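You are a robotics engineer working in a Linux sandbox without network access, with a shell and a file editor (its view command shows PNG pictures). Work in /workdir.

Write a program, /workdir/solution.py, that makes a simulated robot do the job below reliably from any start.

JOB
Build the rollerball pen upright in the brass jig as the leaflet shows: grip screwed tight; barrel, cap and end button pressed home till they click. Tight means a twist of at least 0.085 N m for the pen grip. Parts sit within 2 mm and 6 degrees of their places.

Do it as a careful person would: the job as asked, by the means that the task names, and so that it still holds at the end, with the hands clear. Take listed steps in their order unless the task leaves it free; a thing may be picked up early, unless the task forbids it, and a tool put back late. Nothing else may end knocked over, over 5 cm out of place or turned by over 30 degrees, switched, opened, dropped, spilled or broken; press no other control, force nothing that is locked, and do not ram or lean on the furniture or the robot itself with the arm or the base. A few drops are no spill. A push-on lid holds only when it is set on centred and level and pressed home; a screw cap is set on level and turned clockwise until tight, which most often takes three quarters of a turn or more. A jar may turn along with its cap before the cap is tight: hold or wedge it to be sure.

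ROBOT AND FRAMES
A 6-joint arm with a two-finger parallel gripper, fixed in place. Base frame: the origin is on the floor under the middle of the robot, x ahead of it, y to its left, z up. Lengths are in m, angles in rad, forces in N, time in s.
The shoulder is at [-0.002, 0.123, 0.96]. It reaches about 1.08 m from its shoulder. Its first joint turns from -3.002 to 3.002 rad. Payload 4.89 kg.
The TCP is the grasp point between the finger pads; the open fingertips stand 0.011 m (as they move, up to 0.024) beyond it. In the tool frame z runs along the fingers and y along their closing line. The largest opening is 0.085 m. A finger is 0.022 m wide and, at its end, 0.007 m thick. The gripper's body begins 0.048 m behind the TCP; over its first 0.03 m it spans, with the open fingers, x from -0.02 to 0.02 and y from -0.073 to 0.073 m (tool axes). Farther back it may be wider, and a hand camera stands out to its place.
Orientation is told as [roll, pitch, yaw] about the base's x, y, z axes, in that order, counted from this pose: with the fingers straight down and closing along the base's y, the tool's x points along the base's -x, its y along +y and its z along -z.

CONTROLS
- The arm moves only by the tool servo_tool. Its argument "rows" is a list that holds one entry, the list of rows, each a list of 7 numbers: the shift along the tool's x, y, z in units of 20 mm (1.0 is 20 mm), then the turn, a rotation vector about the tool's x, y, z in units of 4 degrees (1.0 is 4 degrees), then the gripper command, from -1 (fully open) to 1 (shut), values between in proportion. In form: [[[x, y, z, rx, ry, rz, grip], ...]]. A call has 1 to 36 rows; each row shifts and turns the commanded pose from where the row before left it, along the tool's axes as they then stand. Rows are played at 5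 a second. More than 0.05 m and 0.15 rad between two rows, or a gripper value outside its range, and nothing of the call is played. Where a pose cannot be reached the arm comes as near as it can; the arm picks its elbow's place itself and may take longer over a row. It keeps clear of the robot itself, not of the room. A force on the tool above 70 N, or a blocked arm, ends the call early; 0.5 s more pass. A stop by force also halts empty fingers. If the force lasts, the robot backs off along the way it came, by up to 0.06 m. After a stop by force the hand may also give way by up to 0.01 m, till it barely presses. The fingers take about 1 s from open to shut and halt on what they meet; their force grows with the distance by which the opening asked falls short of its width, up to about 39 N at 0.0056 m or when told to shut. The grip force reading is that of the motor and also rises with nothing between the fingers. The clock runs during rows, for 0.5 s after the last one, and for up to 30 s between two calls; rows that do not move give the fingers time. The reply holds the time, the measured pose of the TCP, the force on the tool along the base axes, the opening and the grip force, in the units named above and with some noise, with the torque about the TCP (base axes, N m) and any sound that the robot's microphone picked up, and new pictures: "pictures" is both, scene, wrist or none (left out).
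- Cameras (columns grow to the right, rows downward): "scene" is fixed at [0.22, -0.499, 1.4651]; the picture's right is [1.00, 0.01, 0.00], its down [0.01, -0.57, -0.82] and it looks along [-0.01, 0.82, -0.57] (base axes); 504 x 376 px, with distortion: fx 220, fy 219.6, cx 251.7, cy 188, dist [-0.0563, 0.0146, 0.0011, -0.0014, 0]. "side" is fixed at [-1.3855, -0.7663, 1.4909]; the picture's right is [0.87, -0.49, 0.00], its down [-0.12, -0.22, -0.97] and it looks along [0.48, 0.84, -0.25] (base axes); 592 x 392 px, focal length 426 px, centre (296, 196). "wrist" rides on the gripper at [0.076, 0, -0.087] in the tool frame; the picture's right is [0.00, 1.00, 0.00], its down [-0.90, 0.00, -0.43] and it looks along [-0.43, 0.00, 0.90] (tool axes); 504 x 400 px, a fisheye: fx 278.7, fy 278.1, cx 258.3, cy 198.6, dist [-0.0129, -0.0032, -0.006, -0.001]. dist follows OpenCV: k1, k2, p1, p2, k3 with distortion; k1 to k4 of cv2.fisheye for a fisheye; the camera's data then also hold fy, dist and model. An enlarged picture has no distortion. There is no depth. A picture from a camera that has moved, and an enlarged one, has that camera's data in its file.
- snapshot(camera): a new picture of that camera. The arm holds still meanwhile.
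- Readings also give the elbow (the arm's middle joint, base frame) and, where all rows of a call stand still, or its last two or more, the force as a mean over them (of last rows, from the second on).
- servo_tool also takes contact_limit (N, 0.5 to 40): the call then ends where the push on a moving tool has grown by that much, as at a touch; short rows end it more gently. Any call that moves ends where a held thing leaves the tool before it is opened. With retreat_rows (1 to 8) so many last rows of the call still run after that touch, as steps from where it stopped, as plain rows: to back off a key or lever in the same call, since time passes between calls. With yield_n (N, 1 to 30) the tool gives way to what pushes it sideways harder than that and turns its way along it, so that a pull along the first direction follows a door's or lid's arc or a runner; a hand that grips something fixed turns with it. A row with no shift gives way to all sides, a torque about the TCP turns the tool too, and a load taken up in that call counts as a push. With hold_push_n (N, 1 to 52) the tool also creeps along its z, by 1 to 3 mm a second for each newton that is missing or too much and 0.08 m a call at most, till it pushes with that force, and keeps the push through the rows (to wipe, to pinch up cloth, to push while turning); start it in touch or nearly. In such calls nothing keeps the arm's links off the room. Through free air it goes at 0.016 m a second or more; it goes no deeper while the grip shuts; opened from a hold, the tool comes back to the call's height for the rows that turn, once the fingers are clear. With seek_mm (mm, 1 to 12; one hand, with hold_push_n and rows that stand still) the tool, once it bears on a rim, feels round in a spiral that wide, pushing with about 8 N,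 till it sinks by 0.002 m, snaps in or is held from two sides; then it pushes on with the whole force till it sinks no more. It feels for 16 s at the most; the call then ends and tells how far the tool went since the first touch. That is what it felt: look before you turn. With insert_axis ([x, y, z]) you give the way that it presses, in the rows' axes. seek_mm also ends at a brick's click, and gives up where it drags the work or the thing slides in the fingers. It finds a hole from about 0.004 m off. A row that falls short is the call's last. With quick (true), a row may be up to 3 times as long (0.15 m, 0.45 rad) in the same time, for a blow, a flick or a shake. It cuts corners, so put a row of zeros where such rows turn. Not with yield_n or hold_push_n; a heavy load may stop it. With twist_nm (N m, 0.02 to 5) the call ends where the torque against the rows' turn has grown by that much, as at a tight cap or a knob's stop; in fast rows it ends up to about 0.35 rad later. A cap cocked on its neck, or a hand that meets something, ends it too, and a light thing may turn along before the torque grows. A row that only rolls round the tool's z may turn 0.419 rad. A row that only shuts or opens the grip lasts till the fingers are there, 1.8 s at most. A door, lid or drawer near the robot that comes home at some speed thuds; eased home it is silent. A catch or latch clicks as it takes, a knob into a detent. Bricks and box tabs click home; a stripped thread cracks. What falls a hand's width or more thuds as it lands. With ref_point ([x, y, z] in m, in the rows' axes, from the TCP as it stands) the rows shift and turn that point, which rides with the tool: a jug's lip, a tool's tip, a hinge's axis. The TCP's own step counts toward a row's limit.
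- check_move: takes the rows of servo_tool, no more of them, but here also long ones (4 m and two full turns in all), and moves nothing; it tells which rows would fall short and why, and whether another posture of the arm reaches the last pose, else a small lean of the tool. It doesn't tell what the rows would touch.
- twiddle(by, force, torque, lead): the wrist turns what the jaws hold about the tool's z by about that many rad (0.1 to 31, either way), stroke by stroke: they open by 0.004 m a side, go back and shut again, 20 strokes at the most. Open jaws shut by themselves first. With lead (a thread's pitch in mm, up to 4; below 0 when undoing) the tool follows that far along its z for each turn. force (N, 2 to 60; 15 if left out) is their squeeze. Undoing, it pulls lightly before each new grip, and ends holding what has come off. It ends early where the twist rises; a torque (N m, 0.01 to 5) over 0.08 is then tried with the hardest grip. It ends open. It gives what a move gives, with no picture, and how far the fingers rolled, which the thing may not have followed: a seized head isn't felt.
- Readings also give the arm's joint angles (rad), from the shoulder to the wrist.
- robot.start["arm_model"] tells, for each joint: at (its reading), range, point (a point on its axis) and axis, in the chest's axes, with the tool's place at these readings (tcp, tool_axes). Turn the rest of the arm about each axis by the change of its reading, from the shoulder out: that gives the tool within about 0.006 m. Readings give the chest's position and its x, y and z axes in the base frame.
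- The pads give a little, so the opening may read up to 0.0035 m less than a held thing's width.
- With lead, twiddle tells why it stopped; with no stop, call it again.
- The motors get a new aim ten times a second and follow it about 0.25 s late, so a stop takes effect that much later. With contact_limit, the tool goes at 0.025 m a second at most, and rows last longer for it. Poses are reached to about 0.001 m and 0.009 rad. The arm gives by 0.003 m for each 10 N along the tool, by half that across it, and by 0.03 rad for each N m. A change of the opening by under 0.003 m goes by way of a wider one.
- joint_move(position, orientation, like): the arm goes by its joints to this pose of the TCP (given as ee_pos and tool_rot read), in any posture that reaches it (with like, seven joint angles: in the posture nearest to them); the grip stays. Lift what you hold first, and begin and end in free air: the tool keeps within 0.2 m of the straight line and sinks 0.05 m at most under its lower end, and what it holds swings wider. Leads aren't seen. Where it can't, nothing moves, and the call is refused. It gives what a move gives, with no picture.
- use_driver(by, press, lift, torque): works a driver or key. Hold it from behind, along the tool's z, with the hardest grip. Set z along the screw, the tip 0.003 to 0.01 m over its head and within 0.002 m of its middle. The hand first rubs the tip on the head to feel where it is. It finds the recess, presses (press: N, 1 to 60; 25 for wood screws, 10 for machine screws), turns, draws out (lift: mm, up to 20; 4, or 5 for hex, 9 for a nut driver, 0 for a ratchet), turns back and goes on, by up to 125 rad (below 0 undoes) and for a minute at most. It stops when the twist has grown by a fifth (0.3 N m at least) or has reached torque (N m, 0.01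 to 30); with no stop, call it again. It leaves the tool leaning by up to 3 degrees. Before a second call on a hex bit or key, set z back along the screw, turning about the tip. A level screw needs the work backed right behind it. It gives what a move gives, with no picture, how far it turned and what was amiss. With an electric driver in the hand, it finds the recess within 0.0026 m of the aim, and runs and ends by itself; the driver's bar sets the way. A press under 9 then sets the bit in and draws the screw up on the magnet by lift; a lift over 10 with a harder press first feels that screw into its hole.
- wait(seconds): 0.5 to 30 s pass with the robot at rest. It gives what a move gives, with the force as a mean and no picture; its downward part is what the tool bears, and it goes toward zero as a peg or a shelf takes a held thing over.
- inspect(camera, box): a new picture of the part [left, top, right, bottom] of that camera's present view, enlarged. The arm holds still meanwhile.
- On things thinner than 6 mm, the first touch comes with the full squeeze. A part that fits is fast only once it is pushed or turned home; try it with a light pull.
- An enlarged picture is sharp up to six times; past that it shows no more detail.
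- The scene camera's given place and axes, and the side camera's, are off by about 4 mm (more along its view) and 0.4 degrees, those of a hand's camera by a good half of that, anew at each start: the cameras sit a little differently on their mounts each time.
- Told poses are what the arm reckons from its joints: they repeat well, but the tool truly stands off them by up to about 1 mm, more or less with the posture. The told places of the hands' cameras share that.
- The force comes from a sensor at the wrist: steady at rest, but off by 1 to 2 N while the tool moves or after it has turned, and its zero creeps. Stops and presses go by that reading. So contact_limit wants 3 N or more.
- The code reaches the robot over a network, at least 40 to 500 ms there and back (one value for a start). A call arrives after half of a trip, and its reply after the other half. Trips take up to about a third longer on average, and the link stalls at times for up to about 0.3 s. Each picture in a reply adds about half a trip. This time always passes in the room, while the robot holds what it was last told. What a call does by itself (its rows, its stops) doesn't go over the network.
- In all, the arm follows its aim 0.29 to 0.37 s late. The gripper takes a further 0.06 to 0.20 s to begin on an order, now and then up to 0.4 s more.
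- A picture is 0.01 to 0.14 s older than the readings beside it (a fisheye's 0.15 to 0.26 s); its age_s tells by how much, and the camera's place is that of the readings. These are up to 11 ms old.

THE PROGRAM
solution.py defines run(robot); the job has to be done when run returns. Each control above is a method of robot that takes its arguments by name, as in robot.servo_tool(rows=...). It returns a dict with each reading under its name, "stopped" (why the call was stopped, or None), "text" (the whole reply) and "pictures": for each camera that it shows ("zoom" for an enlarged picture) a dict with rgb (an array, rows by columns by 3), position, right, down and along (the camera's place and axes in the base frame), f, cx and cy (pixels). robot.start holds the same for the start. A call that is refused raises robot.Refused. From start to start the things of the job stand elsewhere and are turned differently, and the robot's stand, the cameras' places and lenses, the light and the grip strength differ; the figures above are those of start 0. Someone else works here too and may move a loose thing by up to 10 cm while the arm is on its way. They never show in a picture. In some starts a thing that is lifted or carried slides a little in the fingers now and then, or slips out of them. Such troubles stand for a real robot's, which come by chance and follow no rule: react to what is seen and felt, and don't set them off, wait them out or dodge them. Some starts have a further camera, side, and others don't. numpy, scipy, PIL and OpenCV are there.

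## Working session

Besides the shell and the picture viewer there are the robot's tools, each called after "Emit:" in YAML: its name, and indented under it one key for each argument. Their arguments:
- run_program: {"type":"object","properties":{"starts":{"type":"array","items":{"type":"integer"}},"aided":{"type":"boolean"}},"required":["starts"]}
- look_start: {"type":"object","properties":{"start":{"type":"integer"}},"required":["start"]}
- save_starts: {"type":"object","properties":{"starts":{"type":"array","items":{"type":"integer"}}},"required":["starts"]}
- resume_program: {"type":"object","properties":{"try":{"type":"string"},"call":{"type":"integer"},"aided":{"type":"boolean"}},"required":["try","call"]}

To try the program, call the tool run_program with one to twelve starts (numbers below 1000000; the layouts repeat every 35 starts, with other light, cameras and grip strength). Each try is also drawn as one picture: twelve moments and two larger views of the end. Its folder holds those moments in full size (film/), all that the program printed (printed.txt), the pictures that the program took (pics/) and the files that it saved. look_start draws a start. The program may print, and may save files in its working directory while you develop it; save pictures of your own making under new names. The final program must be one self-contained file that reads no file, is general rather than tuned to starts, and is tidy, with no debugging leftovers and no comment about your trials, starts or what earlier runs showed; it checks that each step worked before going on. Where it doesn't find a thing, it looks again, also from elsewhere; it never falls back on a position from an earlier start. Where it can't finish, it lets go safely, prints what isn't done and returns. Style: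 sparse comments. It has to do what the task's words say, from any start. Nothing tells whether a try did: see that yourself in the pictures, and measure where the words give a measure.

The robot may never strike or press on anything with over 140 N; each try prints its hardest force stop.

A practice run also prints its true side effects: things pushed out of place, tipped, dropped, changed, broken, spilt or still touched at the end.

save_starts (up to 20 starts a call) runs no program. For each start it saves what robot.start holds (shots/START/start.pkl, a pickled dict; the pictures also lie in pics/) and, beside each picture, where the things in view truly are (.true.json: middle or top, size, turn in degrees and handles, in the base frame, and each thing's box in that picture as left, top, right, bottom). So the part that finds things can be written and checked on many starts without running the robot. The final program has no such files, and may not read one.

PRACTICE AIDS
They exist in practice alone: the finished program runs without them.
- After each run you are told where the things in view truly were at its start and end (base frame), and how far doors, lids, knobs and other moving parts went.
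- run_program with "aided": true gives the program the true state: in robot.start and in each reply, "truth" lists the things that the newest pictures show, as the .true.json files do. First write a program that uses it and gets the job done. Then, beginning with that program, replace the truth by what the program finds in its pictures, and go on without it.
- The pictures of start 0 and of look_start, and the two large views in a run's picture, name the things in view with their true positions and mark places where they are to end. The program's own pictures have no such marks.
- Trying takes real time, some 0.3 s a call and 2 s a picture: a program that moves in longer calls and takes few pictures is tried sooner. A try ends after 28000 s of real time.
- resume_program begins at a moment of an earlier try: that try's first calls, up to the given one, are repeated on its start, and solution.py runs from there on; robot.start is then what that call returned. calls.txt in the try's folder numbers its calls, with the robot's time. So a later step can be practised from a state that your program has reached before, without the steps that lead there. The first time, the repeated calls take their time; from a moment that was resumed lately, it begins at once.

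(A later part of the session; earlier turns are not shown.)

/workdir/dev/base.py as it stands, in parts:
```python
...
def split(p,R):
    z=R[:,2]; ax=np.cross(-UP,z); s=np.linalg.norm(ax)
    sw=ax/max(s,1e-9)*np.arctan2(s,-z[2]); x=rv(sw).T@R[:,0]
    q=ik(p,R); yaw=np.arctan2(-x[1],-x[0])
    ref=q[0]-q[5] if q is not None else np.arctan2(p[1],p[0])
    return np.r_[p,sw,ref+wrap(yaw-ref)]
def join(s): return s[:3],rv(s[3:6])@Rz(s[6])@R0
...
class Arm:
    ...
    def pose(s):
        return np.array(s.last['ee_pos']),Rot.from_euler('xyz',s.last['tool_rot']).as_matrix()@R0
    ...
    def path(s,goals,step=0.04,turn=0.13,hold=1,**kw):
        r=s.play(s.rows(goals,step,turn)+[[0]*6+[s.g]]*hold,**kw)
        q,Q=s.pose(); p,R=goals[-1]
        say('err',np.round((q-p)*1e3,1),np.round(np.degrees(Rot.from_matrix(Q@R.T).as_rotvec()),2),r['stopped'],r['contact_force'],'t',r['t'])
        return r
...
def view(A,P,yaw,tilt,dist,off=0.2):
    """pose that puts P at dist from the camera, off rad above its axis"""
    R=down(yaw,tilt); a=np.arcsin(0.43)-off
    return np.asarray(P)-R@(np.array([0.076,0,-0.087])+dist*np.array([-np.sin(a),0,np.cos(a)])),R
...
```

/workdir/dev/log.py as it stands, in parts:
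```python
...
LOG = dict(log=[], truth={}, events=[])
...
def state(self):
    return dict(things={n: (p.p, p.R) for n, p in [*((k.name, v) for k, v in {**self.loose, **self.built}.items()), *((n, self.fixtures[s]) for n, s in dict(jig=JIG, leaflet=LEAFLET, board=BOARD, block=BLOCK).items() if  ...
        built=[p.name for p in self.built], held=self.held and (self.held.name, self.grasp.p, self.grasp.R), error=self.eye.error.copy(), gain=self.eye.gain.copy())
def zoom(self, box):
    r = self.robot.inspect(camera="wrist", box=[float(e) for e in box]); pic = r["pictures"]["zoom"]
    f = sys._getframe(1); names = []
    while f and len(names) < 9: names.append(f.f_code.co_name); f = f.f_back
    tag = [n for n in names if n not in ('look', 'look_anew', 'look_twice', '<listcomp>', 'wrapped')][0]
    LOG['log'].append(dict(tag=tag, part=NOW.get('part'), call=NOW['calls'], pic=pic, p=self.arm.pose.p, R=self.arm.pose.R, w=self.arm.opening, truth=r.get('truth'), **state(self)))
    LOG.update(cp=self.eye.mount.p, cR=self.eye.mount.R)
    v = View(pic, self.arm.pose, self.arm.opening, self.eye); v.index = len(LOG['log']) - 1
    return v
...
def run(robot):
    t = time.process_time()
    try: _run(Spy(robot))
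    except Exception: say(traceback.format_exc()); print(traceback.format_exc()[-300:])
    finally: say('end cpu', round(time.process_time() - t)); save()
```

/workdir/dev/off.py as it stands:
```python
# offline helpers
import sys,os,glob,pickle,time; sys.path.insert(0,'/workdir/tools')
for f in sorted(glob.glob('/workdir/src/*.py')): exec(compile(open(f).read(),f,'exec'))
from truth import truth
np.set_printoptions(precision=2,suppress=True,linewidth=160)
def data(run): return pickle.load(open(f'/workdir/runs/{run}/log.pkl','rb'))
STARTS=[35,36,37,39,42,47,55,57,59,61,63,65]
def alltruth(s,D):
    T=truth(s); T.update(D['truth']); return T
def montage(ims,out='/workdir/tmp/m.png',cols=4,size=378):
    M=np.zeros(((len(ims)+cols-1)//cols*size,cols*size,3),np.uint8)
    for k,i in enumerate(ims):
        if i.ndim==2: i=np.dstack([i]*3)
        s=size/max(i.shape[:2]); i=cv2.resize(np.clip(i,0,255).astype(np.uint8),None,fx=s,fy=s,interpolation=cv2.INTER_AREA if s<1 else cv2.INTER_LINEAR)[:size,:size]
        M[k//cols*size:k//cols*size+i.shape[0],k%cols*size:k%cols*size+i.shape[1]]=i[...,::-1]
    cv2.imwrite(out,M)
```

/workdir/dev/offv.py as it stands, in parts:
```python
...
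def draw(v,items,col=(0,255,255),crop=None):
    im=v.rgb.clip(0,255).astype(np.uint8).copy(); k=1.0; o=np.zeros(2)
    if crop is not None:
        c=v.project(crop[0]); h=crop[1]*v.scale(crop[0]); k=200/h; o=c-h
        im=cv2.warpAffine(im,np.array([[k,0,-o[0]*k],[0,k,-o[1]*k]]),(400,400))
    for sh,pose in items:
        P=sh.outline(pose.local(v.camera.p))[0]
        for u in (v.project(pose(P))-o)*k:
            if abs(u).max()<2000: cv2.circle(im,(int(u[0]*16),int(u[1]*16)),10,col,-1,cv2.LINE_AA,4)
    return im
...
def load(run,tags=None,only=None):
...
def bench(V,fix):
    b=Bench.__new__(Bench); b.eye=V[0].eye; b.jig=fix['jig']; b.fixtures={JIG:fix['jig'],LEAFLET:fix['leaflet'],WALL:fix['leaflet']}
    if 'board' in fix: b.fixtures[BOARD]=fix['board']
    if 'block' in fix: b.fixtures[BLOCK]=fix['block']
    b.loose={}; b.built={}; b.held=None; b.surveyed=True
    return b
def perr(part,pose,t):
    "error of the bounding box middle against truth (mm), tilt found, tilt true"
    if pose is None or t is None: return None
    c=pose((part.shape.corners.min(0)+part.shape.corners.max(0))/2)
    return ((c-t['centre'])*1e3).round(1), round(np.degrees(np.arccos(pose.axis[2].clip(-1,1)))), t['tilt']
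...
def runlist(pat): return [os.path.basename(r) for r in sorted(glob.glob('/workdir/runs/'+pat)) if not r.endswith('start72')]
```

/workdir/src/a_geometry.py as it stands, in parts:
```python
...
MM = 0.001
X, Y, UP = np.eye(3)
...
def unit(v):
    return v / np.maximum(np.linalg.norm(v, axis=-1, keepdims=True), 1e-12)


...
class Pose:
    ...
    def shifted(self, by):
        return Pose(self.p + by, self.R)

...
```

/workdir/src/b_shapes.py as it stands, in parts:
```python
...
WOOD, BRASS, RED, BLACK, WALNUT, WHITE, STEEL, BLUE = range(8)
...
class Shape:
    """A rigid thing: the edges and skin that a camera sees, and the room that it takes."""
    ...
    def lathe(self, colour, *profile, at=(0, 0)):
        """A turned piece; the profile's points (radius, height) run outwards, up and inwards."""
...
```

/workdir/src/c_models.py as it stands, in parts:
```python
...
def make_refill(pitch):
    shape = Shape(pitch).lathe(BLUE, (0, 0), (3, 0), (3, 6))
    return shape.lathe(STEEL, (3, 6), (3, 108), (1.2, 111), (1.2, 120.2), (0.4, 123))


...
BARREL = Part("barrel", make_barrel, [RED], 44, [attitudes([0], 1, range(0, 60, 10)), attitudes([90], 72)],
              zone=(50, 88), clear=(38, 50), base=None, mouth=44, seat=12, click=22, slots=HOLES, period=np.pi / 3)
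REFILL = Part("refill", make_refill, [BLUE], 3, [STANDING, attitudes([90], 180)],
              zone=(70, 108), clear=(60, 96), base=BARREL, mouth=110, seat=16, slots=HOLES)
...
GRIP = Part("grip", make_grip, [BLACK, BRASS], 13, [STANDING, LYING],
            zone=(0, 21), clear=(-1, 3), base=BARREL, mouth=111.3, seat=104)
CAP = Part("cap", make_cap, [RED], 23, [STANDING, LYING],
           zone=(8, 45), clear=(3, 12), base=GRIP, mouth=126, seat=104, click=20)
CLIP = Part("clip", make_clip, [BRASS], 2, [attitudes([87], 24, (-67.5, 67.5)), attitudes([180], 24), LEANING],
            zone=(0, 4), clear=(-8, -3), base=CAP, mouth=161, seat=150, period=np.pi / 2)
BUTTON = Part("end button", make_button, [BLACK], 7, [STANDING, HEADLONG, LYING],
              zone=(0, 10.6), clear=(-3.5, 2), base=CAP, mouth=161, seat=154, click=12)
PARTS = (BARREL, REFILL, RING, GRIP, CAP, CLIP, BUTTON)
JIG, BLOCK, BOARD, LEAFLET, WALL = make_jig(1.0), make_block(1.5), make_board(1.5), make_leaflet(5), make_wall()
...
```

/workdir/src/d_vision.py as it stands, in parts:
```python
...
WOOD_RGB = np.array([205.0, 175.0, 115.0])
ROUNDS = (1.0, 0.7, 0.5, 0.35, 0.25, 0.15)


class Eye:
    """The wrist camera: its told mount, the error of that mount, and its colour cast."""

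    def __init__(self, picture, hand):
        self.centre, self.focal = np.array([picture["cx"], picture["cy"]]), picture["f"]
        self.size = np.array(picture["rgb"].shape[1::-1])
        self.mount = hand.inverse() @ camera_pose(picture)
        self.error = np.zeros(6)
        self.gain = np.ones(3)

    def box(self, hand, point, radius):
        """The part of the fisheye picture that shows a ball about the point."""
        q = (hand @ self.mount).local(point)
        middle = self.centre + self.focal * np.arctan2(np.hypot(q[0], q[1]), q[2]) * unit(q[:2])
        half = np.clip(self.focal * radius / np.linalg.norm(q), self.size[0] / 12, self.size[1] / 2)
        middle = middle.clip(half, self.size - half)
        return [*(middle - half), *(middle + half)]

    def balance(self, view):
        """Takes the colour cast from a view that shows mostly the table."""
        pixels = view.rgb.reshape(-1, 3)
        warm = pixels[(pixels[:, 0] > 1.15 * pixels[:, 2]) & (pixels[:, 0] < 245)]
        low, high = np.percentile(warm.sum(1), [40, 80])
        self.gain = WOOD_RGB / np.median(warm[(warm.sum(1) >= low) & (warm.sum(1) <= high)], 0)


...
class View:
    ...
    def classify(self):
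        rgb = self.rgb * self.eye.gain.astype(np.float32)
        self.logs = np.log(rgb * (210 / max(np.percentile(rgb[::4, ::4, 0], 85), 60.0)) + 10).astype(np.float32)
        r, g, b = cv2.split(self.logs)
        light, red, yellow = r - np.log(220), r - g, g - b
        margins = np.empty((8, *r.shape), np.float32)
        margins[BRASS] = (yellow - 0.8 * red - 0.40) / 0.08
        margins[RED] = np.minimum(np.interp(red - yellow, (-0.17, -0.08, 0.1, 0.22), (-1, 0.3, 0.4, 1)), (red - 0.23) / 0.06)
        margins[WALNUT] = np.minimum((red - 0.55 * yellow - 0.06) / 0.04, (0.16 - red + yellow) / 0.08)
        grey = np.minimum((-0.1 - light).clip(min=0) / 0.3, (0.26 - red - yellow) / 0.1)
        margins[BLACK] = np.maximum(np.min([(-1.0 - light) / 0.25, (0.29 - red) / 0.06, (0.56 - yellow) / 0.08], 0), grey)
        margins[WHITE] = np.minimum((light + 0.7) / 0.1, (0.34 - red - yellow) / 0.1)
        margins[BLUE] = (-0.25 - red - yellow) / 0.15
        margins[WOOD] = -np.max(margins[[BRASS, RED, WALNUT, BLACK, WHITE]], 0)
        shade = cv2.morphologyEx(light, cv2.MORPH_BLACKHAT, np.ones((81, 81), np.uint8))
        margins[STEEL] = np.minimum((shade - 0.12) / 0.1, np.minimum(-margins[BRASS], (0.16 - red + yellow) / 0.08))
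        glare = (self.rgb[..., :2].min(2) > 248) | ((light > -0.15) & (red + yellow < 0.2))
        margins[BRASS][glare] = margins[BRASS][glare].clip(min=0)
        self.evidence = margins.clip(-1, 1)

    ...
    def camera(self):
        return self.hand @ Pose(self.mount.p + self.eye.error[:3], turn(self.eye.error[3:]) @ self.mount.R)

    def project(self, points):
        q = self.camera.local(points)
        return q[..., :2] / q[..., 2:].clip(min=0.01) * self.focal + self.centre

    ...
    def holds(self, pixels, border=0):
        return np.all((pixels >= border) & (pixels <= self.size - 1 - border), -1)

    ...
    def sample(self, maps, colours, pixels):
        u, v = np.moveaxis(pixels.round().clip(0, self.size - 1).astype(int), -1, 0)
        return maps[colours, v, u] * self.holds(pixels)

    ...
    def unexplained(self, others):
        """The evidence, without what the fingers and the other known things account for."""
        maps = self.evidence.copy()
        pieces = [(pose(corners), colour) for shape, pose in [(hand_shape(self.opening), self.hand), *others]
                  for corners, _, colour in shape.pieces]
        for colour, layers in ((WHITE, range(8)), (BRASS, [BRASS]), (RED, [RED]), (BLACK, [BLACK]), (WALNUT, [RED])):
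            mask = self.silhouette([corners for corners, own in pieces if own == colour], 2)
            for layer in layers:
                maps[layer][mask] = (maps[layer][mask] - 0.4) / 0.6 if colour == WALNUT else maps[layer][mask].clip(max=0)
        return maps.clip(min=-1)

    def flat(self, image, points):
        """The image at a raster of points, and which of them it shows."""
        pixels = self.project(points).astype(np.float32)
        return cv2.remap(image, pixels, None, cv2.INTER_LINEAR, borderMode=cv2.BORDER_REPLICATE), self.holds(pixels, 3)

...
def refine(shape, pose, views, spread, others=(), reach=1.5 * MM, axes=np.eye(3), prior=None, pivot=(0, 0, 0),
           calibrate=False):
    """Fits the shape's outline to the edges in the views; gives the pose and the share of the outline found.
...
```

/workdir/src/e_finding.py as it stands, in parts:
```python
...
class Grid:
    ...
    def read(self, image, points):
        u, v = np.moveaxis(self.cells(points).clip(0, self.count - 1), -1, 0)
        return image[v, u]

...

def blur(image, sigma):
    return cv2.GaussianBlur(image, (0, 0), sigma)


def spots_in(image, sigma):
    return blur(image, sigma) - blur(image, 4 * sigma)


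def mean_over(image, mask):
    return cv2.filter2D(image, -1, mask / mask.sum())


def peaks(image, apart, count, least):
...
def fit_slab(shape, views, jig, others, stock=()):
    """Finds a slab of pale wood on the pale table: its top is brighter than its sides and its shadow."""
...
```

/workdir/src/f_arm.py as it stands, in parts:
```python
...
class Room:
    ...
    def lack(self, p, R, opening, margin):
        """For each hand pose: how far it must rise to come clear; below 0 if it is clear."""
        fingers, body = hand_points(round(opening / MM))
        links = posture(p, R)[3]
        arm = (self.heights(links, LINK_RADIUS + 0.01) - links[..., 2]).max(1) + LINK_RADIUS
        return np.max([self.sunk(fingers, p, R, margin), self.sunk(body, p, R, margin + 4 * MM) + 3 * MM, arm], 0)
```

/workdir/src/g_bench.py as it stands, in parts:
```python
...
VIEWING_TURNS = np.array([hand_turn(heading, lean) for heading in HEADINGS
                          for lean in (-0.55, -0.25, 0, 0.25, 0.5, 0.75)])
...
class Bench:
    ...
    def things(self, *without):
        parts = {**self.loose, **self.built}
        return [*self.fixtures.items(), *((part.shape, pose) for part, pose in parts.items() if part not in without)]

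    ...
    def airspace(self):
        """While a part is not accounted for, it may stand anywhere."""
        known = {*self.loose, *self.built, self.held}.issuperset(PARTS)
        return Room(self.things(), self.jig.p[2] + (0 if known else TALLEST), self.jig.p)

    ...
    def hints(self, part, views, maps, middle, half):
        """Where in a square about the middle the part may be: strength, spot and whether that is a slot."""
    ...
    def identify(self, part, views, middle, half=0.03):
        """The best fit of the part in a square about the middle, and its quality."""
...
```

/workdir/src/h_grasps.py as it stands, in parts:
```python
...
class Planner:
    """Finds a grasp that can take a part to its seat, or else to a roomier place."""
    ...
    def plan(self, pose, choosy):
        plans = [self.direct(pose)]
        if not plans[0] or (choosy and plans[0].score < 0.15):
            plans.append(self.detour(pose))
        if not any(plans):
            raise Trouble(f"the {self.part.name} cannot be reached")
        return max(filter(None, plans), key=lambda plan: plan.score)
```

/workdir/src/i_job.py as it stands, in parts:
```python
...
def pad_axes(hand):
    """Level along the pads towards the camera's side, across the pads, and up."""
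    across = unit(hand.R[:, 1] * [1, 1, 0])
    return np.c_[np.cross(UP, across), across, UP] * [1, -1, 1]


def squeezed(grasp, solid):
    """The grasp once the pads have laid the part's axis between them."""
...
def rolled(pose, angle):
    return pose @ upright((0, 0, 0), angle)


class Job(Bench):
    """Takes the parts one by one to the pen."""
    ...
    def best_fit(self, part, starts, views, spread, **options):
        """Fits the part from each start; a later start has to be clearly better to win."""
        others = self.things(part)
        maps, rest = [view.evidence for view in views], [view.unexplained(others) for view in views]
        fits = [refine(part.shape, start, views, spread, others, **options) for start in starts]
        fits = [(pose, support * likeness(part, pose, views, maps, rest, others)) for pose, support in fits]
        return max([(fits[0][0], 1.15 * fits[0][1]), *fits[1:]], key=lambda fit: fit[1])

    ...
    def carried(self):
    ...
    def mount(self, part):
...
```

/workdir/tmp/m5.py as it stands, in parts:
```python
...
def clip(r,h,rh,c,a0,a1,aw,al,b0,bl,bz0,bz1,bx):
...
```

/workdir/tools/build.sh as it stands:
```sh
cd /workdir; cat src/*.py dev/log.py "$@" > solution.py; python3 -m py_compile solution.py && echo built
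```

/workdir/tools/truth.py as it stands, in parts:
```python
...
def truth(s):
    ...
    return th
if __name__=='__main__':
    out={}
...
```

View /workdir/tmp/m.png

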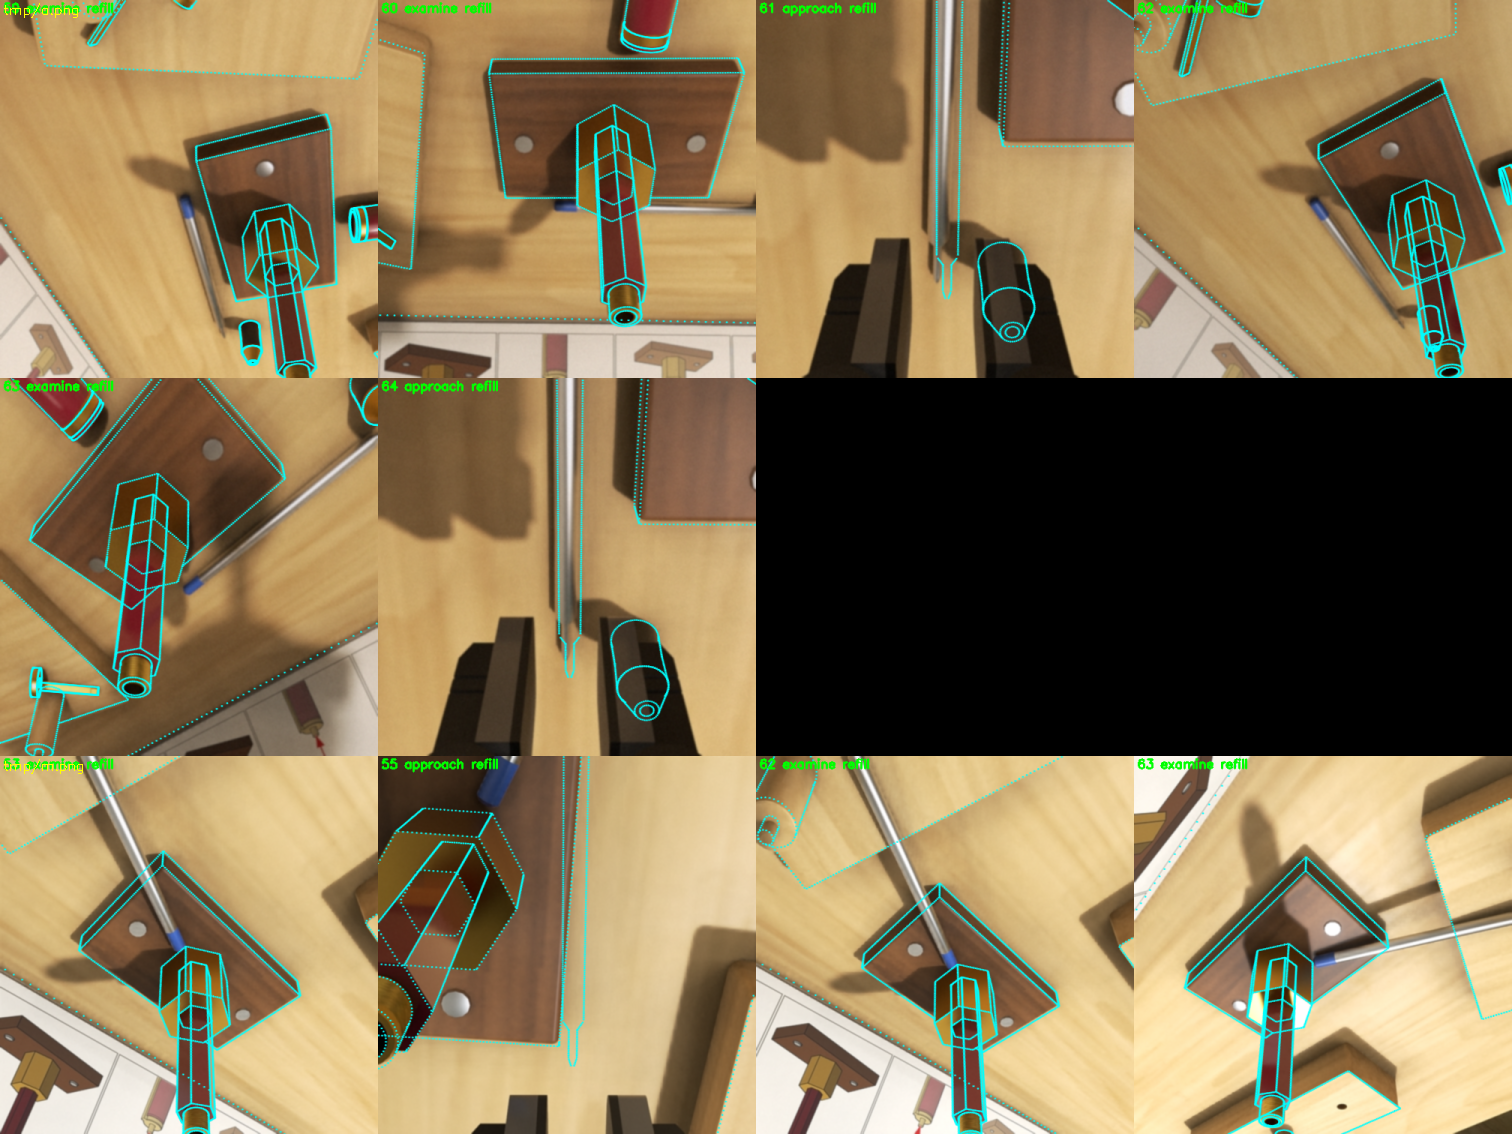

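```bash
cd /workdir; grep -n "evidence\|\.logs\|\.rgb\|maps\[" src/*.py | cut -c1-170; sed -n '/== end button/,$p' runs/027_start7/say.txt | head -22 | sed 's/  */ /g' | cut -c1-150
```

```text
src/d_vision.py:29:        pixels = view.rgb.reshape(-1, 3)
src/d_vision.py:41:    """An enlarged picture, with the evidence (-1 to 1) that each pixel gives for each colour."""
src/d_vision.py:47:        self.rgb = cv2.GaussianBlur(picture["rgb"].astype(np.float32), (0, 0), 0.8)
src/d_vision.py:48:        self.size = np.array(self.rgb.shape[1::-1])
src/d_vision.py:52:        rgb = self.rgb * self.eye.gain.astype(np.float32)
src/d_vision.py:53:        self.logs = np.log(rgb * (210 / max(np.percentile(rgb[::4, ::4, 0], 85), 60.0)) + 10).astype(np.float32)
src/d_vision.py:54:        r, g, b = cv2.split(self.logs)
src/d_vision.py:67:        glare = (self.rgb[..., :2].min(2) > 248) | ((light > -0.15) & (red + yellow < 0.2))
src/d_vision.py:69:        self.evidence = margins.clip(-1, 1)
src/d_vision.py:91:        return maps[colours, v, u] * self.holds(pixels)
src/d_vision.py:110:        """The evidence, without what the fingers and the other known things account for."""
src/d_vision.py:111:        maps = self.evidence.copy()
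src/d_vision.py:117:                maps[layer][mask] = (maps[layer][mask] - 0.4) / 0.6 if colour == WALNUT else maps[layer][mask].clip(max=0)
src/d_vision.py:130:        profile = sum(cv2.remap(self.logs, lines + k * along, None, cv2.INTER_LINEAR,
src/d_vision.py:138:        inside = self.sample(self.evidence, colours[:, None], lines[:, :-4])
src/d_vision.py:150:    for view, evidence, mask in zip(views, maps, shown):
src/d_vision.py:155:            score += np.sum(facing * view.sample(evidence, shape.skin[:, 7].astype(int), pixels), 1)
src/d_vision.py:174:    for view, evidence in zip(views, maps):
src/d_vision.py:176:        bands.append(evidence[colours][:, outer & ~inner].max(0))
src/e_finding.py:56:    score, area = agreement(shape, places, turns, views, [view.evidence for view in views])
src/e_finding.py:63:    r, g, b = cv2.split(view.logs)
src/e_finding.py:74:    brass = blur(view.evidence[BRASS].clip(min=0), 8 * MM * scale)
src/e_finding.py:80:        pose, _ = climb(ROUGH_JIG, pose, [view], [view.evidence], np.array([4 * MM, 4 * MM, 0, 0, 0, 0.1]))
src/e_finding.py:92:        fits.append((pose, support * colour_share(JIG, pose, views, [view.evidence for view in views])))
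src/e_finding.py:102:    maps = [view.evidence for view in views]
src/e_finding.py:112:    for view, evidence in zip(views, maps):
src/e_finding.py:113:        share, seen = view.flat(blur(evidence[colours].max(0).clip(min=0), 1.2), points)
src/e_finding.py:121:    maps = [view.evidence for view in views]
src/e_finding.py:128:        wood, seen = view.flat(view.evidence[WOOD].clip(min=0), points)
src/e_finding.py:129:        flat = view.flat(blur(view.logs.mean(2), 1.2), points)[0]
src/e_finding.py:184:    views, maps = zip(*[(view, m) for view, m in zip(views, maps) if view.holds(view.project(spot), -20)] or [(views[0], maps[0])])
src/i_job.py:41:        maps, rest = [view.evidence for view in views], [view.unexplained(others) for view in views]
src/i_job.py:122:        maps, slide = [view.evidence for view in views], np.array([1 * MM, 0, 5 * MM, 0, 0.08, 0])
[355 910s v82] == end button
[355 910s v82] plan DETOUR -0.17 lean 27 -> 27 open 22.9
[358 921s v83] fit approach q 0.44 moved [ 0. 0. -0.] turn [ 0.1 -0.2 -0.1] err [ 1.2 -0.8 -2.1] tilt 0/0
[365 941s v83] picked w 15.6 miss [-1.2 -0.2 -0.5]
[368 953s v83] descend 13.2 3.5 free foot [-138.8 -16.6 3.4] F [-0.1, 0.4, 2.8]
[372 960s v83] put_down
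[374 964s v83] empty_hand
[379 976s v85] examine end button [ 601.7 -172.2 902.5] -> ['end button']
[379 976s v85] search_everywhere
[379 976s v85] find_again end button err [ 0.6 0. -3. ] tilt 179/0
[379 976s v85] plan RAISED Trouble('the end button cannot be reached')
[381 980s v85] empty_hand
[385 986s v87] examine end button [ 600.7 -172. 911. ] -> ['end button']
[385 986s v87] search_everywhere
[385 986s v87] find_again end button err [0.8 0.1 0.3] tilt 1/0
[385 986s v87] plan direct 0.65 lean 0 -> -1 open 24.0
[388 992s v88] fit approach q 0.29 moved [-0.2 -0.3 -0. ] turn [-0. -0.1 0. ] err [ 0.6 -0.2 0.3] tilt 1/0
[393 1002s v88] picked w 15.6 miss [ 0. -0.2 -0. ]
[396 1008s v89] fit measure_grasp q 0.63 moved [-0.5 -0.4 -0.2] turn [0.2 0.2 0. ] err [-0.1 -0.9 0.2] tilt 0/1
[397 1008s v90] pen off [0.2 0. ]
[403 1020s v90] descend 6.4 3.5 free foot [ -0.2 -0.2 165.3] F [0.1, -0.4, -0.6]
[405 1025s v90] descend 9.1 3.5 free foot [ 0.1 0.4 156.5] F [-0.1, -0.4, 0.8]
```

```bash
cd /workdir; python3 - <<'E'
p='src/d_vision.py'; s=open(p).read()
s=s.replace("""ROUNDS = (1.0, 0.7, 0.5, 0.35, 0.25, 0.15)
""","""ROUNDS = (1.0, 0.7, 0.5, 0.35, 0.25, 0.15)
FULL, LOG_STEP = 100, 1e-4    # evidence and log brightness are stored as whole numbers
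""")
s=s.replace("pixels = view.rgb.reshape(-1, 3)","pixels = blur(view.rgb, 0.8).reshape(-1, 3)")
s=s.replace('''

class Eye:''','''

def blur(image, sigma):
    return cv2.GaussianBlur(np.float32(image), (0, 0), sigma)


def presence(evidence, colours):
    """A picture (0 to 1) of where one of the colours is."""
    return evidence[colours].max(0).clip(min=0) / np.float32(FULL)


class Eye:''')
s=s.replace('with the evidence (-1 to 1) that each pixel gives for each colour','with the evidence that each pixel gives for or against each colour')
s=s.replace("""self.rgb = cv2.GaussianBlur(picture["rgb"].astype(np.float32), (0, 0), 0.8)""","""self.rgb = picture["rgb"]""")
s=s.replace("""        rgb = self.rgb * self.eye.gain.astype(np.float32)
        self.logs = np.log(rgb * (210 / max(np.percentile(rgb[::4, ::4, 0], 85), 60.0)) + 10).astype(np.float32)
        r, g, b = cv2.split(self.logs)
""","""        raw = blur(self.rgb, 0.8)
        rgb = raw * np.float32(self.eye.gain)
        logs = np.float32(np.log(rgb * (210 / max(np.percentile(rgb[::4, ::4, 0], 85), 60.0)) + 10))
        self.logs = np.uint16(logs.clip(max=6.5) / LOG_STEP)
        r, g, b = cv2.split(logs)
""")
s=s.replace("glare = (self.rgb[..., :2].min(2) > 248)","glare = (raw[..., :2].min(2) > 248)")
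s=s.replace("self.evidence = margins.clip(-1, 1)","self.evidence = np.int8(margins.clip(-1, 1) * FULL)")
s=s.replace("return maps[colours, v, u] * self.holds(pixels)","return maps[colours, v, u] / FULL * self.holds(pixels)")
s=s.replace("""                maps[layer][mask] = (maps[layer][mask] - 0.4) / 0.6 if colour == WALNUT else maps[layer][mask].clip(max=0)
        return maps.clip(min=-1)
""","""                own = maps[layer][mask]
                maps[layer][mask] = ((own - 0.4 * FULL) / 0.6).clip(min=-FULL) if colour == WALNUT else own.clip(max=0)
        return maps
""")
s=s.replace("""        profile = sum(cv2.remap(self.logs, lines + k * along, None, cv2.INTER_LINEAR,
                                borderMode=cv2.BORDER_REPLICATE) for k in (-1, 0, 1)) / 3
""","""        profile = np.mean([cv2.remap(self.logs, lines + k * along, None, cv2.INTER_LINEAR, borderMode=cv2.BORDER_REPLICATE)
                           for k in (-1, 0, 1)], 0) * LOG_STEP
""")
s=s.replace("bands.append(evidence[colours][:, outer & ~inner].max(0))","bands.append(presence(evidence[:, outer & ~inner], colours))")
open(p,'w').write(s)
p='src/e_finding.py'; s=open(p).read()
s=s.replace("""def blur(image, sigma):
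    return cv2.GaussianBlur(image, (0, 0), sigma)


""","")
s=s.replace("r, g, b = cv2.split(view.logs)","r, g, b = cv2.split(view.logs * LOG_STEP)")
s=s.replace("blur(view.evidence[BRASS].clip(min=0), 8","blur(presence(view.evidence, [BRASS]), 8")
s=s.replace("blur(evidence[colours].max(0).clip(min=0), 1.2)","blur(presence(evidence, colours), 1.2)")
s=s.replace("view.flat(view.evidence[WOOD].clip(min=0), points)","view.flat(presence(view.evidence, [WOOD]), points)")
s=s.replace("blur(view.logs.mean(2), 1.2)","blur(view.logs.mean(2) * LOG_STEP, 1.2)")
open(p,'w').write(s)
E
cat > tmp/mem.py <<'E'
import resource,tracemalloc
exec(open('/workdir/dev/off.py').read()); exec(open('/workdir/dev/offv.py').read())
def rss(t): print(t, resource.getrusage(0).ru_maxrss//1024,'MB', 'traced peak',tracemalloc.get_traced_memory()[1]>>20, round(time.process_time(),1)); tracemalloc.reset_peak()
tracemalloc.start(); rss('import')
V,D=load('027_start30',tags=['scan','calibrate']); th={n:Pose(*p) for n,p in D['log'][41]['things'].items()}; th0={n:Pose(*p) for n,p in D['log'][38]['things'].items()}; del D; rss('views')
b=bench(V,th); S=[v for v in V if v.tag=='scan']
print(fit_slab(BOARD,S,b.jig,b.things()[:3])[0].p, th['board'].p); rss('slab')
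maps=[v.unexplained(b.things()) for v in S]; print(b.hints(CAP,S,maps,b.jig.p,.55)[0]); rss('hints'); del maps
b.loose={p:th0[p.name] for p in PARTS}
for p in (BARREL,REFILL,GRIP,CLIP,BUTTON): print(Planner(b,p).plan(b.loose[p],True).score); rss(p.name)
r=b.airspace(); p=np.tile(b.jig.p+.3*UP,(288,1)); r.lack(p,np.tile(VIEWING_TURNS,(2,1,1)),.085,.03); rss('lack')
E
export OMP_NUM_THREADS=1 OPENBLAS_NUM_THREADS=1; python3 tmp/mem.py
```

```text
import 85 MB traced peak 0 0.4
views 258 MB traced peak 160 1.1
[0.57 0.16 0.9 ] [0.57 0.16 0.9 ]
slab 258 MB traced peak 136 5.2
(np.float64(0.37586409590651565), array([0.49, 0.14, 0.93]), False)
hints 260 MB traced peak 138 5.5
0.9131821864590473
barrel 260 MB traced peak 94 5.6
0.9695599722174532
refill 264 MB traced peak 145 5.8
-0.1974374253358407
grip 264 MB traced peak 141 7.6
0.22451905990897342
clip 264 MB traced peak 99 7.7
0.5461271277901754
end button 264 MB traced peak 127 7.9
lack 264 MB traced peak 85 7.9
```

```bash
cd /workdir; python3 - <<'E'
p='src/c_models.py'; s=open(p).read()
s=s.replace("""    shape = Shape(pitch).lathe(BLUE, (0, 0), (3, 0), (3, 6))
""","""    shape = Shape(pitch).lathe(BLUE, (0, 0), (3, 0), (3, 6))
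    shape.skin[:, 6] *= 12    # steel takes the table's colour, so the blue plug has to count for more
""")
open(p,'w').write(s)
p='dev/log.py'; s=open(p).read()
s=s.replace("""    LOG['log'].append(dict(tag=tag,""","""    LOG['log'].append(None)
    with open('views.pkl', 'ab') as out: pickle.dump(dict(cp=self.eye.mount.p, cR=self.eye.mount.R, tag=tag,""").replace("truth=r.get('truth'), **state(self)))","truth=r.get('truth'), **state(self)), out)")
open(p,'w').write(s)
p='dev/off.py'; s=open(p).read()
s=s.replace("def data(run): return pickle.load(open(f'/workdir/runs/{run}/log.pkl','rb'))","""def data(run):
    d=f'/workdir/runs/{run}/'
    D=pickle.load(open(d+'log.pkl','rb')) if os.path.exists(d+'log.pkl') else dict(truth={})
    if os.path.exists(d+'views.pkl'):
        D['log']=[]
        with open(d+'views.pkl','rb') as f:
            while f.peek(1): D['log'].append(pickle.load(f))
        D.update(cp=D['log'][0]['cp'],cR=D['log'][0]['cR'])
    return D""")
open(p,'w').write(s)
p='dev/offv.py'; s=open(p).read()
s=s.replace("im=v.rgb.clip(0,255).astype(np.uint8).copy()","im=v.rgb.copy()")
s+='''
BYNAME={p.name:p for p in PARTS}
class FakeArm: pass
def job_at(v,e):
    "a Job in the state logged with a view"
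    j=Job.__new__(Job); j.eye=v.eye; th={n:Pose(*p) for n,p in e['things'].items()}; j.jig=th['jig']
    j.fixtures={JIG:th['jig'],LEAFLET:th['leaflet'],WALL:th['leaflet'],BOARD:th['board'],BLOCK:th['block']}
    j.built={BYNAME[n]:th[n] for n in e['built']}; j.loose={p:th[p.name] for p in PARTS if p.name in th and p not in j.built}
    j.held=BYNAME[e['held'][0]] if e['held'] else None; j.grasp=Pose(*e['held'][1:]) if e['held'] else None
    j.arm=FakeArm(); j.arm.pose=j.arm.aim=v.hand; j.arm.opening=v.opening; j.detours=collections.Counter()
    return j
def groups(V,D):
    "consecutive views with the same tag"
    out=[]
    for v in V:
        if out and out[-1][-1].tag==v.tag and out[-1][-1].index==v.index-1 and D['log'][v.index]['part']==D['log'][v.index-1]['part']: out[-1].append(v)
        else: out.append([v])
    return out
def done_runs(*pats): return [r for pat in pats for r in runlist(pat) if os.path.exists(f'/workdir/runs/{r}/log.pkl')]
'''
open(p,'w').write(s)
E
cat > tmp/h1.py <<'E'
exec(open('/workdir/dev/off.py').read()); exec(open('/workdir/dev/offv.py').read())
def one(run):
    V,D=load(run,tags=['measure_grasp']); out=[]
    for g in groups(V,D):
        j=job_at(g[0],D['log'][g[0].index]); part=j.held; g=[v for v in g if np.allclose(v.hand.p,g[0].hand.p,atol=5e-4)]
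        guess=j.carried(); A=pad_axes(j.arm.pose); piv=part.zone.mean()*UP
        starts=[guess]+[j.arm.pose@squeezed(rolled(j.grasp,a),part.shape.corners) for a in (-.8,-.4,.4,.8) if part is CLIP]
        ref,q=j.best_fit(part,starts,g,[.8*MM,.8*MM,.3*MM,.006,.015,.08 if part is CLIP else .005],axes=A,pivot=piv)
        sight=unit(ref.p-g[0].camera.p); n=np.cross(sight,A[:,1])
        line_=f"{run[4:]:8s} {part.name:10s} sight {np.degrees(np.arctan2(-sight@A[:,0],-sight[2])):4.0f} q {q:.2f} d {((ref.p-guess.p)@A*1e3).round(1)}"
        for s0 in (-5*MM,5*MM):
            w,qw=j.best_fit(part,[ref.shifted(sight*s0)],g,[5*MM,.8*MM,5*MM,.006,.03,.005],axes=A,pivot=piv)
            line_+=f" | {qw:.2f} s {(w.p-ref.p)@sight*1e3:5.1f} n {(w.p-ref.p)@n*1e3:4.1f}"
        line_+=' | q by n '+' '.join(f"{j.best_fit(part,[ref.shifted(n*k*MM)],g,[.8*MM,.8*MM,.3*MM,.006,.015,.005],axes=A,pivot=piv)[1]:.2f}" for k in (-8,-4,4,8))
        out.append((PARTS.index(part),line_))
    return out
if __name__=='__main__':
    with Pool(2) as P: R=sum(P.map(one,done_runs('026*','027*')),[])
    for _,l in sorted(R): print(l)
E
export OMP_NUM_THREADS=1 OPENBLAS_NUM_THREADS=1; python3 tmp/h1.py
```

```text
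start1   barrel     sight   35 q 0.62 d [ 1.6  0.6 -0.1] | 0.56 s  -2.0 n  0.0 | 0.71 s   2.4 n  0.0 | q by n 0.19 0.31 0.40 0.23
start22  barrel     sight   35 q 0.50 d [-0.7 -0.8  0.1] | 0.46 s  -2.7 n -0.1 | 0.47 s  -0.5 n -0.1 | q by n 0.16 0.25 0.26 0.17
start24  barrel     sight   34 q 0.62 d [-1.1  0.   0.2] | 0.61 s  -1.5 n -0.0 | 0.53 s   2.3 n -0.0 | q by n 0.15 0.30 0.38 0.26
start3   barrel     sight   28 q 0.51 d [-0.1 -0.4  0.1] | 0.48 s  -2.1 n -0.0 | 0.50 s  -0.4 n -0.0 | q by n 0.13 0.23 0.28 0.16
start30  barrel     sight   28 q 0.48 d [-1.4 -0.2  0.2] | 0.48 s  -1.1 n -0.0 | 0.49 s   0.3 n -0.0 | q by n 0.09 0.18 0.29 0.18
start32  barrel     sight   24 q 0.50 d [-0.5 -0.5 -0.1] | 0.54 s   2.2 n  0.0 | 0.53 s   2.9 n  0.1 | q by n 0.11 0.20 0.40 0.11
start7   barrel     sight   23 q 0.85 d [-0.3  0.2  0.1] | 0.86 s  -0.8 n -0.0 | 0.85 s  -0.1 n -0.0 | q by n 0.11 0.28 0.72 0.13
start1   refill     sight   21 q 0.38 d [0.  1.1 0. ] | 0.36 s  -1.6 n  0.0 | 0.38 s   5.2 n -2.0 | q by n 0.00 0.34 0.03 0.00
start22  refill     sight   26 q 0.15 d [ 0.1 -0.8  0. ] | 0.00 s  -3.1 n  2.4 | 0.00 s   1.0 n  2.5 | q by n 0.00 0.22 0.00 0.00
start24  refill     sight   20 q 0.00 d [1.6 0.6 0. ] | 0.00 s  -2.5 n  0.0 | 0.00 s   5.1 n -0.0 | q by n 0.00 0.21 0.00 0.00
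start3   refill     sight   20 q 0.23 d [-2.  -1.3  0. ] | 0.23 s  -0.9 n -0.0 | 0.21 s   6.8 n -0.2 | q by n 0.00 0.01 0.02 0.00
start30  refill     sight   20 q 0.35 d [ 0.1  0.2 -0. ] | 0.32 s  -3.9 n -0.0 | 0.36 s   4.2 n -0.1 | q by n 0.01 0.36 0.04 0.00
start32  refill     sight   20 q 0.01 d [ 1.2 -0.4 -0. ] | 0.02 s  -0.4 n  0.0 | 0.02 s   7.4 n -0.1 | q by n 0.00 0.10 0.00 0.00
start7   refill     sight   20 q 0.42 d [ 0.1 -0.  -0. ] | 0.44 s  -2.4 n  0.0 | 0.48 s   6.3 n  0.0 | q by n 0.00 0.44 0.00 0.00
start1   trim ring  sight   43 q 0.76 d [-0.5  0.9  0.1] | 0.75 s  -0.2 n -0.0 | 0.77 s   0.6 n -0.0 | q by n 0.00 0.02 0.13 0.00
start22  trim ring  sight   36 q 0.74 d [-0.2 -0.8  0. ] | 0.74 s   0.4 n -0.0 | 0.76 s   1.3 n -0.1 | q by n 0.00 0.00 0.05 0.00
start3   trim ring  sight   35 q 0.76 d [-0.5 -1.4  0.1] | 0.78 s  -0.2 n -0.0 | 0.79 s   0.3 n -0.0 | q by n 0.00 0.02 0.08 0.00
start30  trim ring  sight   34 q 0.76 d [-0.3  0.7  0. ] | 0.77 s   0.4 n -0.0 | 0.78 s   1.1 n -0.1 | q by n 0.00 0.01 0.11 0.00
start7   trim ring  sight   35 q 0.77 d [-0.8  0.1  0.1] | 0.77 s   0.1 n -0.0 | 0.77 s   0.9 n -0.1 | q by n 0.00 0.08 0.23 0.00
start1   grip       sight   43 q 0.43 d [-0.7  1.   0.3] | 0.44 s  -1.8 n  0.0 | 0.44 s  -1.3 n  0.0 | q by n 0.01 0.06 0.01 0.00
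start22  grip       sight   31 q 0.48 d [ 0.4 -0.6  0. ] | 0.48 s  -1.8 n -0.0 | 0.49 s  -0.8 n  0.0 | q by n 0.00 0.03 0.06 0.00
start3   grip       sight   31 q 0.41 d [ 0.2 -1.   0.1] | 0.43 s  -1.6 n  0.1 | 0.43 s  -0.9 n  0.1 | q by n 0.00 0.03 0.00 0.00
start30  grip       sight  -22 q 0.18 d [0.5 0.9 0. ] | 0.21 s  -1.8 n  0.5 | 0.17 s   1.6 n -0.1 | q by n 0.00 0.00 0.00 0.00
start7   grip       sight   33 q 0.46 d [ 0.3 -0.1  0. ] | 0.44 s  -1.3 n  0.0 | 0.45 s  -0.6 n  0.0 | q by n 0.00 0.08 0.03 0.00
start1   cap        sight   28 q 0.17 d [-0.1  0.9  0. ] | 0.18 s   0.1 n  0.0 | 0.17 s   1.5 n  0.0 | q by n 0.02 0.06 0.08 0.01
start22  cap        sight   36 q 0.20 d [ 0.6 -0.5 -0.1] | 0.19 s  -0.0 n  0.0 | 0.20 s   1.3 n  0.1 | q by n 0.01 0.07 0.05 0.01
start3   cap        sight    6 q 0.41 d [-0.9 -0.7  0. ] | 0.40 s  -1.3 n -0.9 | 0.50 s   7.6 n -2.3 | q by n 0.00 0.12 0.03 0.04
start30  cap        sight   27 q 0.15 d [-0.2  0.8 -0. ] | 0.13 s  -0.6 n -0.0 | 0.15 s   2.1 n  0.1 | q by n 0.01 0.04 0.03 0.00
start7   cap        sight   28 q 0.38 d [-0.4  0.6 -0. ] | 0.39 s   0.7 n -0.0 | 0.39 s   2.0 n -0.1 | q by n 0.08 0.18 0.14 0.02
start1   clip       sight   46 q 0.61 d [-1.1  0.8  0.2] | 0.72 s  -1.6 n -0.0 | 0.74 s  -1.2 n -0.0 | q by n 0.09 0.24 0.20 0.02
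start22  clip       sight   47 q 0.57 d [ 0.6 -0.7 -0.1] | 0.71 s   0.4 n -0.0 | 0.73 s   1.1 n -0.0 | q by n 0.08 0.17 0.18 0.01
start3   clip       sight   70 q 0.17 d [ 0.1 -1.2 -0.1] | 0.48 s   0.2 n  1.7 | 0.49 s   3.8 n  1.6 | q by n 0.00 0.01 0.24 0.04
start30  clip       sight  -10 q 0.59 d [0.7 0.5 0. ] | 0.67 s  -1.6 n  0.0 | 0.73 s   0.7 n  0.1 | q by n 0.00 0.19 0.11 0.03
start7   clip       sight   69 q 0.12 d [ 0.7 -0.  -0.2] | 0.13 s  -0.3 n  0.0 | 0.17 s   1.3 n  0.1 | q by n 0.04 0.09 0.14 0.09
start1   end button sight   33 q 0.52 d [-0.1  0.8  0. ] | 0.53 s  -1.5 n  0.0 | 0.54 s   0.4 n  0.1 | q by n 0.06 0.21 0.12 0.01
start22  end button sight   34 q 0.57 d [-0.6 -1.1  0.1] | 0.54 s  -2.1 n  0.1 | 0.57 s  -0.2 n  0.1 | q by n 0.00 0.09 0.07 0.03
start3   end button sight   33 q 0.57 d [-0.4 -1.1  0.1] | 0.60 s  -2.1 n  0.0 | 0.57 s  -0.1 n  0.1 | q by n 0.04 0.11 0.09 0.03
start30  end button sight   33 q 0.68 d [-0.3  1.2  0. ] | 0.64 s  -1.6 n  0.0 | 0.69 s   0.4 n  0.1 | q by n 0.06 0.14 0.10 0.05
start7   end button sight   34 q 0.62 d [ 0.4  0.6 -0. ] | 0.63 s  -0.1 n  0.0 | 0.66 s   1.5 n  0.1 | q by n 0.10 0.22 0.19 0.05
```

```bash
cd /workdir; cat > tmp/h2.py <<'E'
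exec(open('/workdir/dev/off.py').read()); exec(open('/workdir/dev/offv.py').read())
ims=[]
for run in done_runs('026*','027*'):
    V,D=load(run,tags=['measure_grasp'])
    for g in groups(V,D):
        j=job_at(g[0],D['log'][g[0].index]); part=j.held
        if part is not REFILL: continue
        guess=j.carried(); A=pad_axes(j.arm.pose); piv=part.zone.mean()*UP
        ref,q=j.best_fit(part,[guess],g,[.8*MM,.8*MM,.3*MM,.006,.015,.005],axes=A,pivot=piv)
        v=g[1]; L=v.logs*LOG_STEP; rb=L[...,0]-L[...,2]; u=v.project(ref.p).astype(int); w=rb[u[1]-50:u[1]+70,u[0]-30:u[0]+30]
        print(run,round(q,2),'r-b',np.percentile(w,[2,5,10,30,50,90]), 'steel', v.sample(v.evidence,STEEL,v.project(ref(np.arange(10,90,15)[:,None]*MM*UP))))
        ims.append(draw(v,[(part.shape,ref)],crop=(ref(5*MM*UP),.012))); ims.append(draw(g[0],[(part.shape,ref)],crop=(ref(.118*UP),.018)))
montage(ims,cols=6,size=250)
E
python3 tmp/h2.py
```

```text
026_start3 0.23 r-b [-0.27 -0.25 -0.11  0.53  0.55  0.69] steel [1. 1. 1. 1. 0. 0.]
027_start1 0.38 r-b [-0.51 -0.47 -0.3   0.52  0.55  0.61] steel [1. 1. 1. 1. 0. 0.]
027_start22 0.15 r-b [-0.39 -0.32 -0.28  0.42  0.44  0.6 ] steel [1. 1. 1. 0. 0. 0.]
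027_start24 0.0 r-b [-0.37 -0.29 -0.2   0.46  0.48  0.64] steel [1. 1. 1. 1. 0. 0.]
027_start30 0.35 r-b [-0.46 -0.4  -0.25  0.51  0.53  0.58] steel [1. 1. 1. 1. 0. 0.]
027_start32 0.01 r-b [-0.27 -0.17 -0.09  0.52  0.54  0.71] steel [0.59 1.   1.   1.   0.   0.  ]
027_start7 0.42 r-b [-0.73 -0.68 -0.51  0.56  0.58  0.62] steel [1.   1.   0.75 1.   0.   0.  ]
```

View /workdir/tmp/m.png

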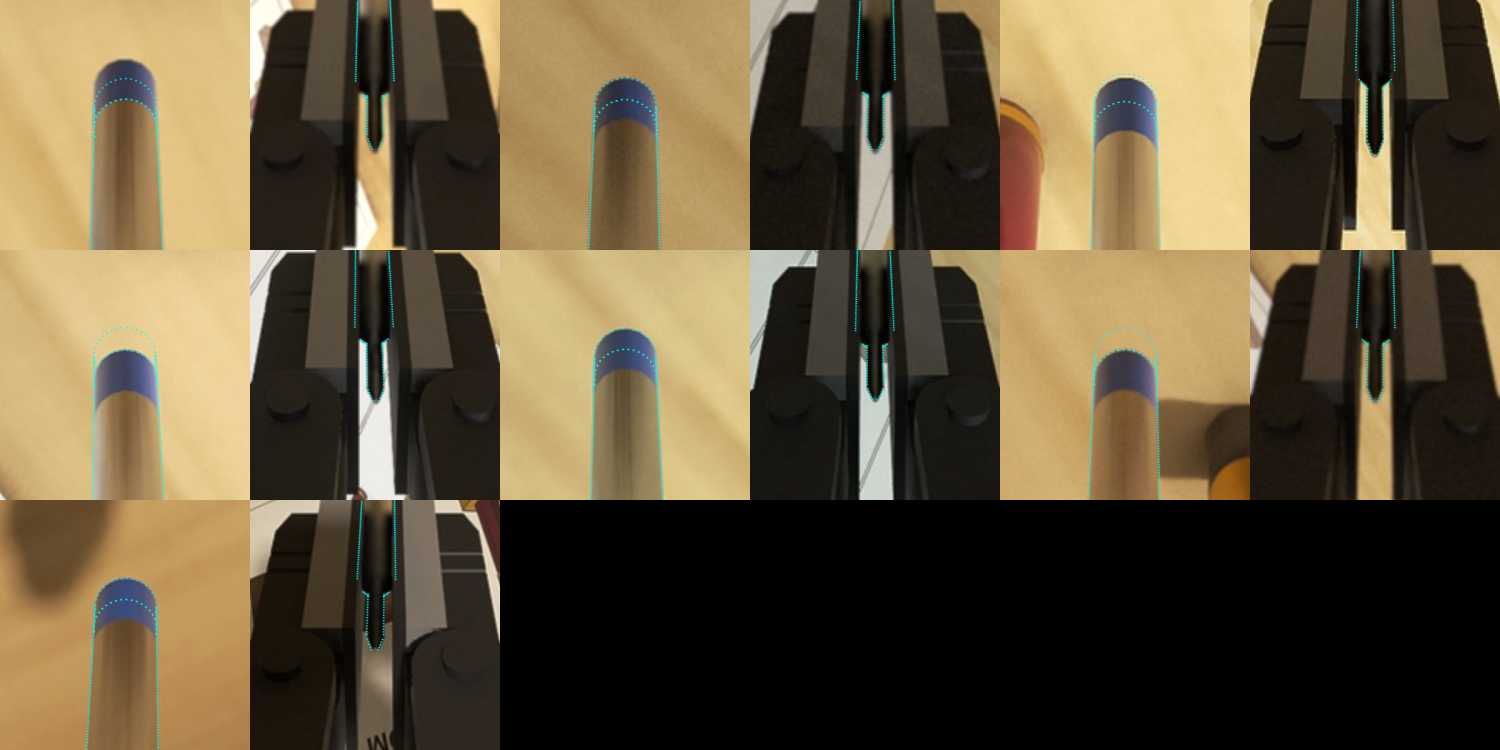

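```bash
cd /workdir; python3 - <<'E'
p='src/d_vision.py'; s=open(p).read()
s=s.replace("margins[BLUE] = (-0.25 - red - yellow) / 0.15","margins[BLUE] = np.minimum((-0.04 - red - yellow) / 0.15, np.minimum(b - 4.2, -0.3 - light) / 0.2)")
s=s.replace("(BLACK, [BLACK])","(BLACK, [BLACK, BLUE])")
open(p,'w').write(s)
p='src/c_models.py'; s=open(p).read()
s=s.replace("lathe(BLUE, (0, 0), (3, 0), (3, 6))","lathe(BLUE, (0, 0), (3, 0), (3, 12))").replace("*= 12 ","*= 6 ").replace("lathe(STEEL, (3, 6), (3, 108)","lathe(STEEL, (3, 12), (3, 108)").replace("[BLUE], 3,","[BLUE], 6,")
open(p,'w').write(s)
E
cat > tmp/h3.py <<'E'
exec(open('/workdir/dev/off.py').read()); exec(open('/workdir/dev/offv.py').read())
V,D=load('027_start32',only=[58,59,61,62,64,65]); j=job_at(V[0],D['log'][60]); 
for a in (0,2,4):
    g=V[a:a+2]; j=job_at(g[0],D['log'][g[0].index]); t=g[0].truth['ink refill']
    spot=Pose(*D['log'][g[1].index+1]['things']['refill']).p
    pose,q=j.identify(REFILL,g,spot); print(q,perr(REFILL,pose,t))
    for L in (10,11,12,13):
        sh=Shape(.6).lathe(BLUE,(0,0),(3,0),(3,L)).lathe(STEEL,(3,L),(3,L+10))
        print('  ',L,round(refine(sh,pose,g,[1*MM]*3+[0]*3,j.things())[1],3),end='')
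    print()
E
python3 tmp/h3.py; python3 tmp/h2.py | cut -c1-20
```

```text
0.30197102751432064 (array([ 0. ,  1. , -0.2]), 89, 90)
   10 0.479   11 0.491   12 0.481   13 0.455
0.4455616610074151 (array([ 0.2,  0.4, -0.8]), 90, 90)
   10 0.632   11 0.676   12 0.627   13 0.559
0.4788292216469833 (array([ 0.5, -0.1, -0.8]), 90, 90)
   10 0.619   11 0.653   12 0.621   13 0.568
026_start3 0.39 r-b 
027_start1 0.54 r-b 
027_start22 0.46 r-b
027_start24 0.42 r-b
027_start30 0.57 r-b
027_start32 0.3 r-b 
027_start7 0.54 r-b 
```

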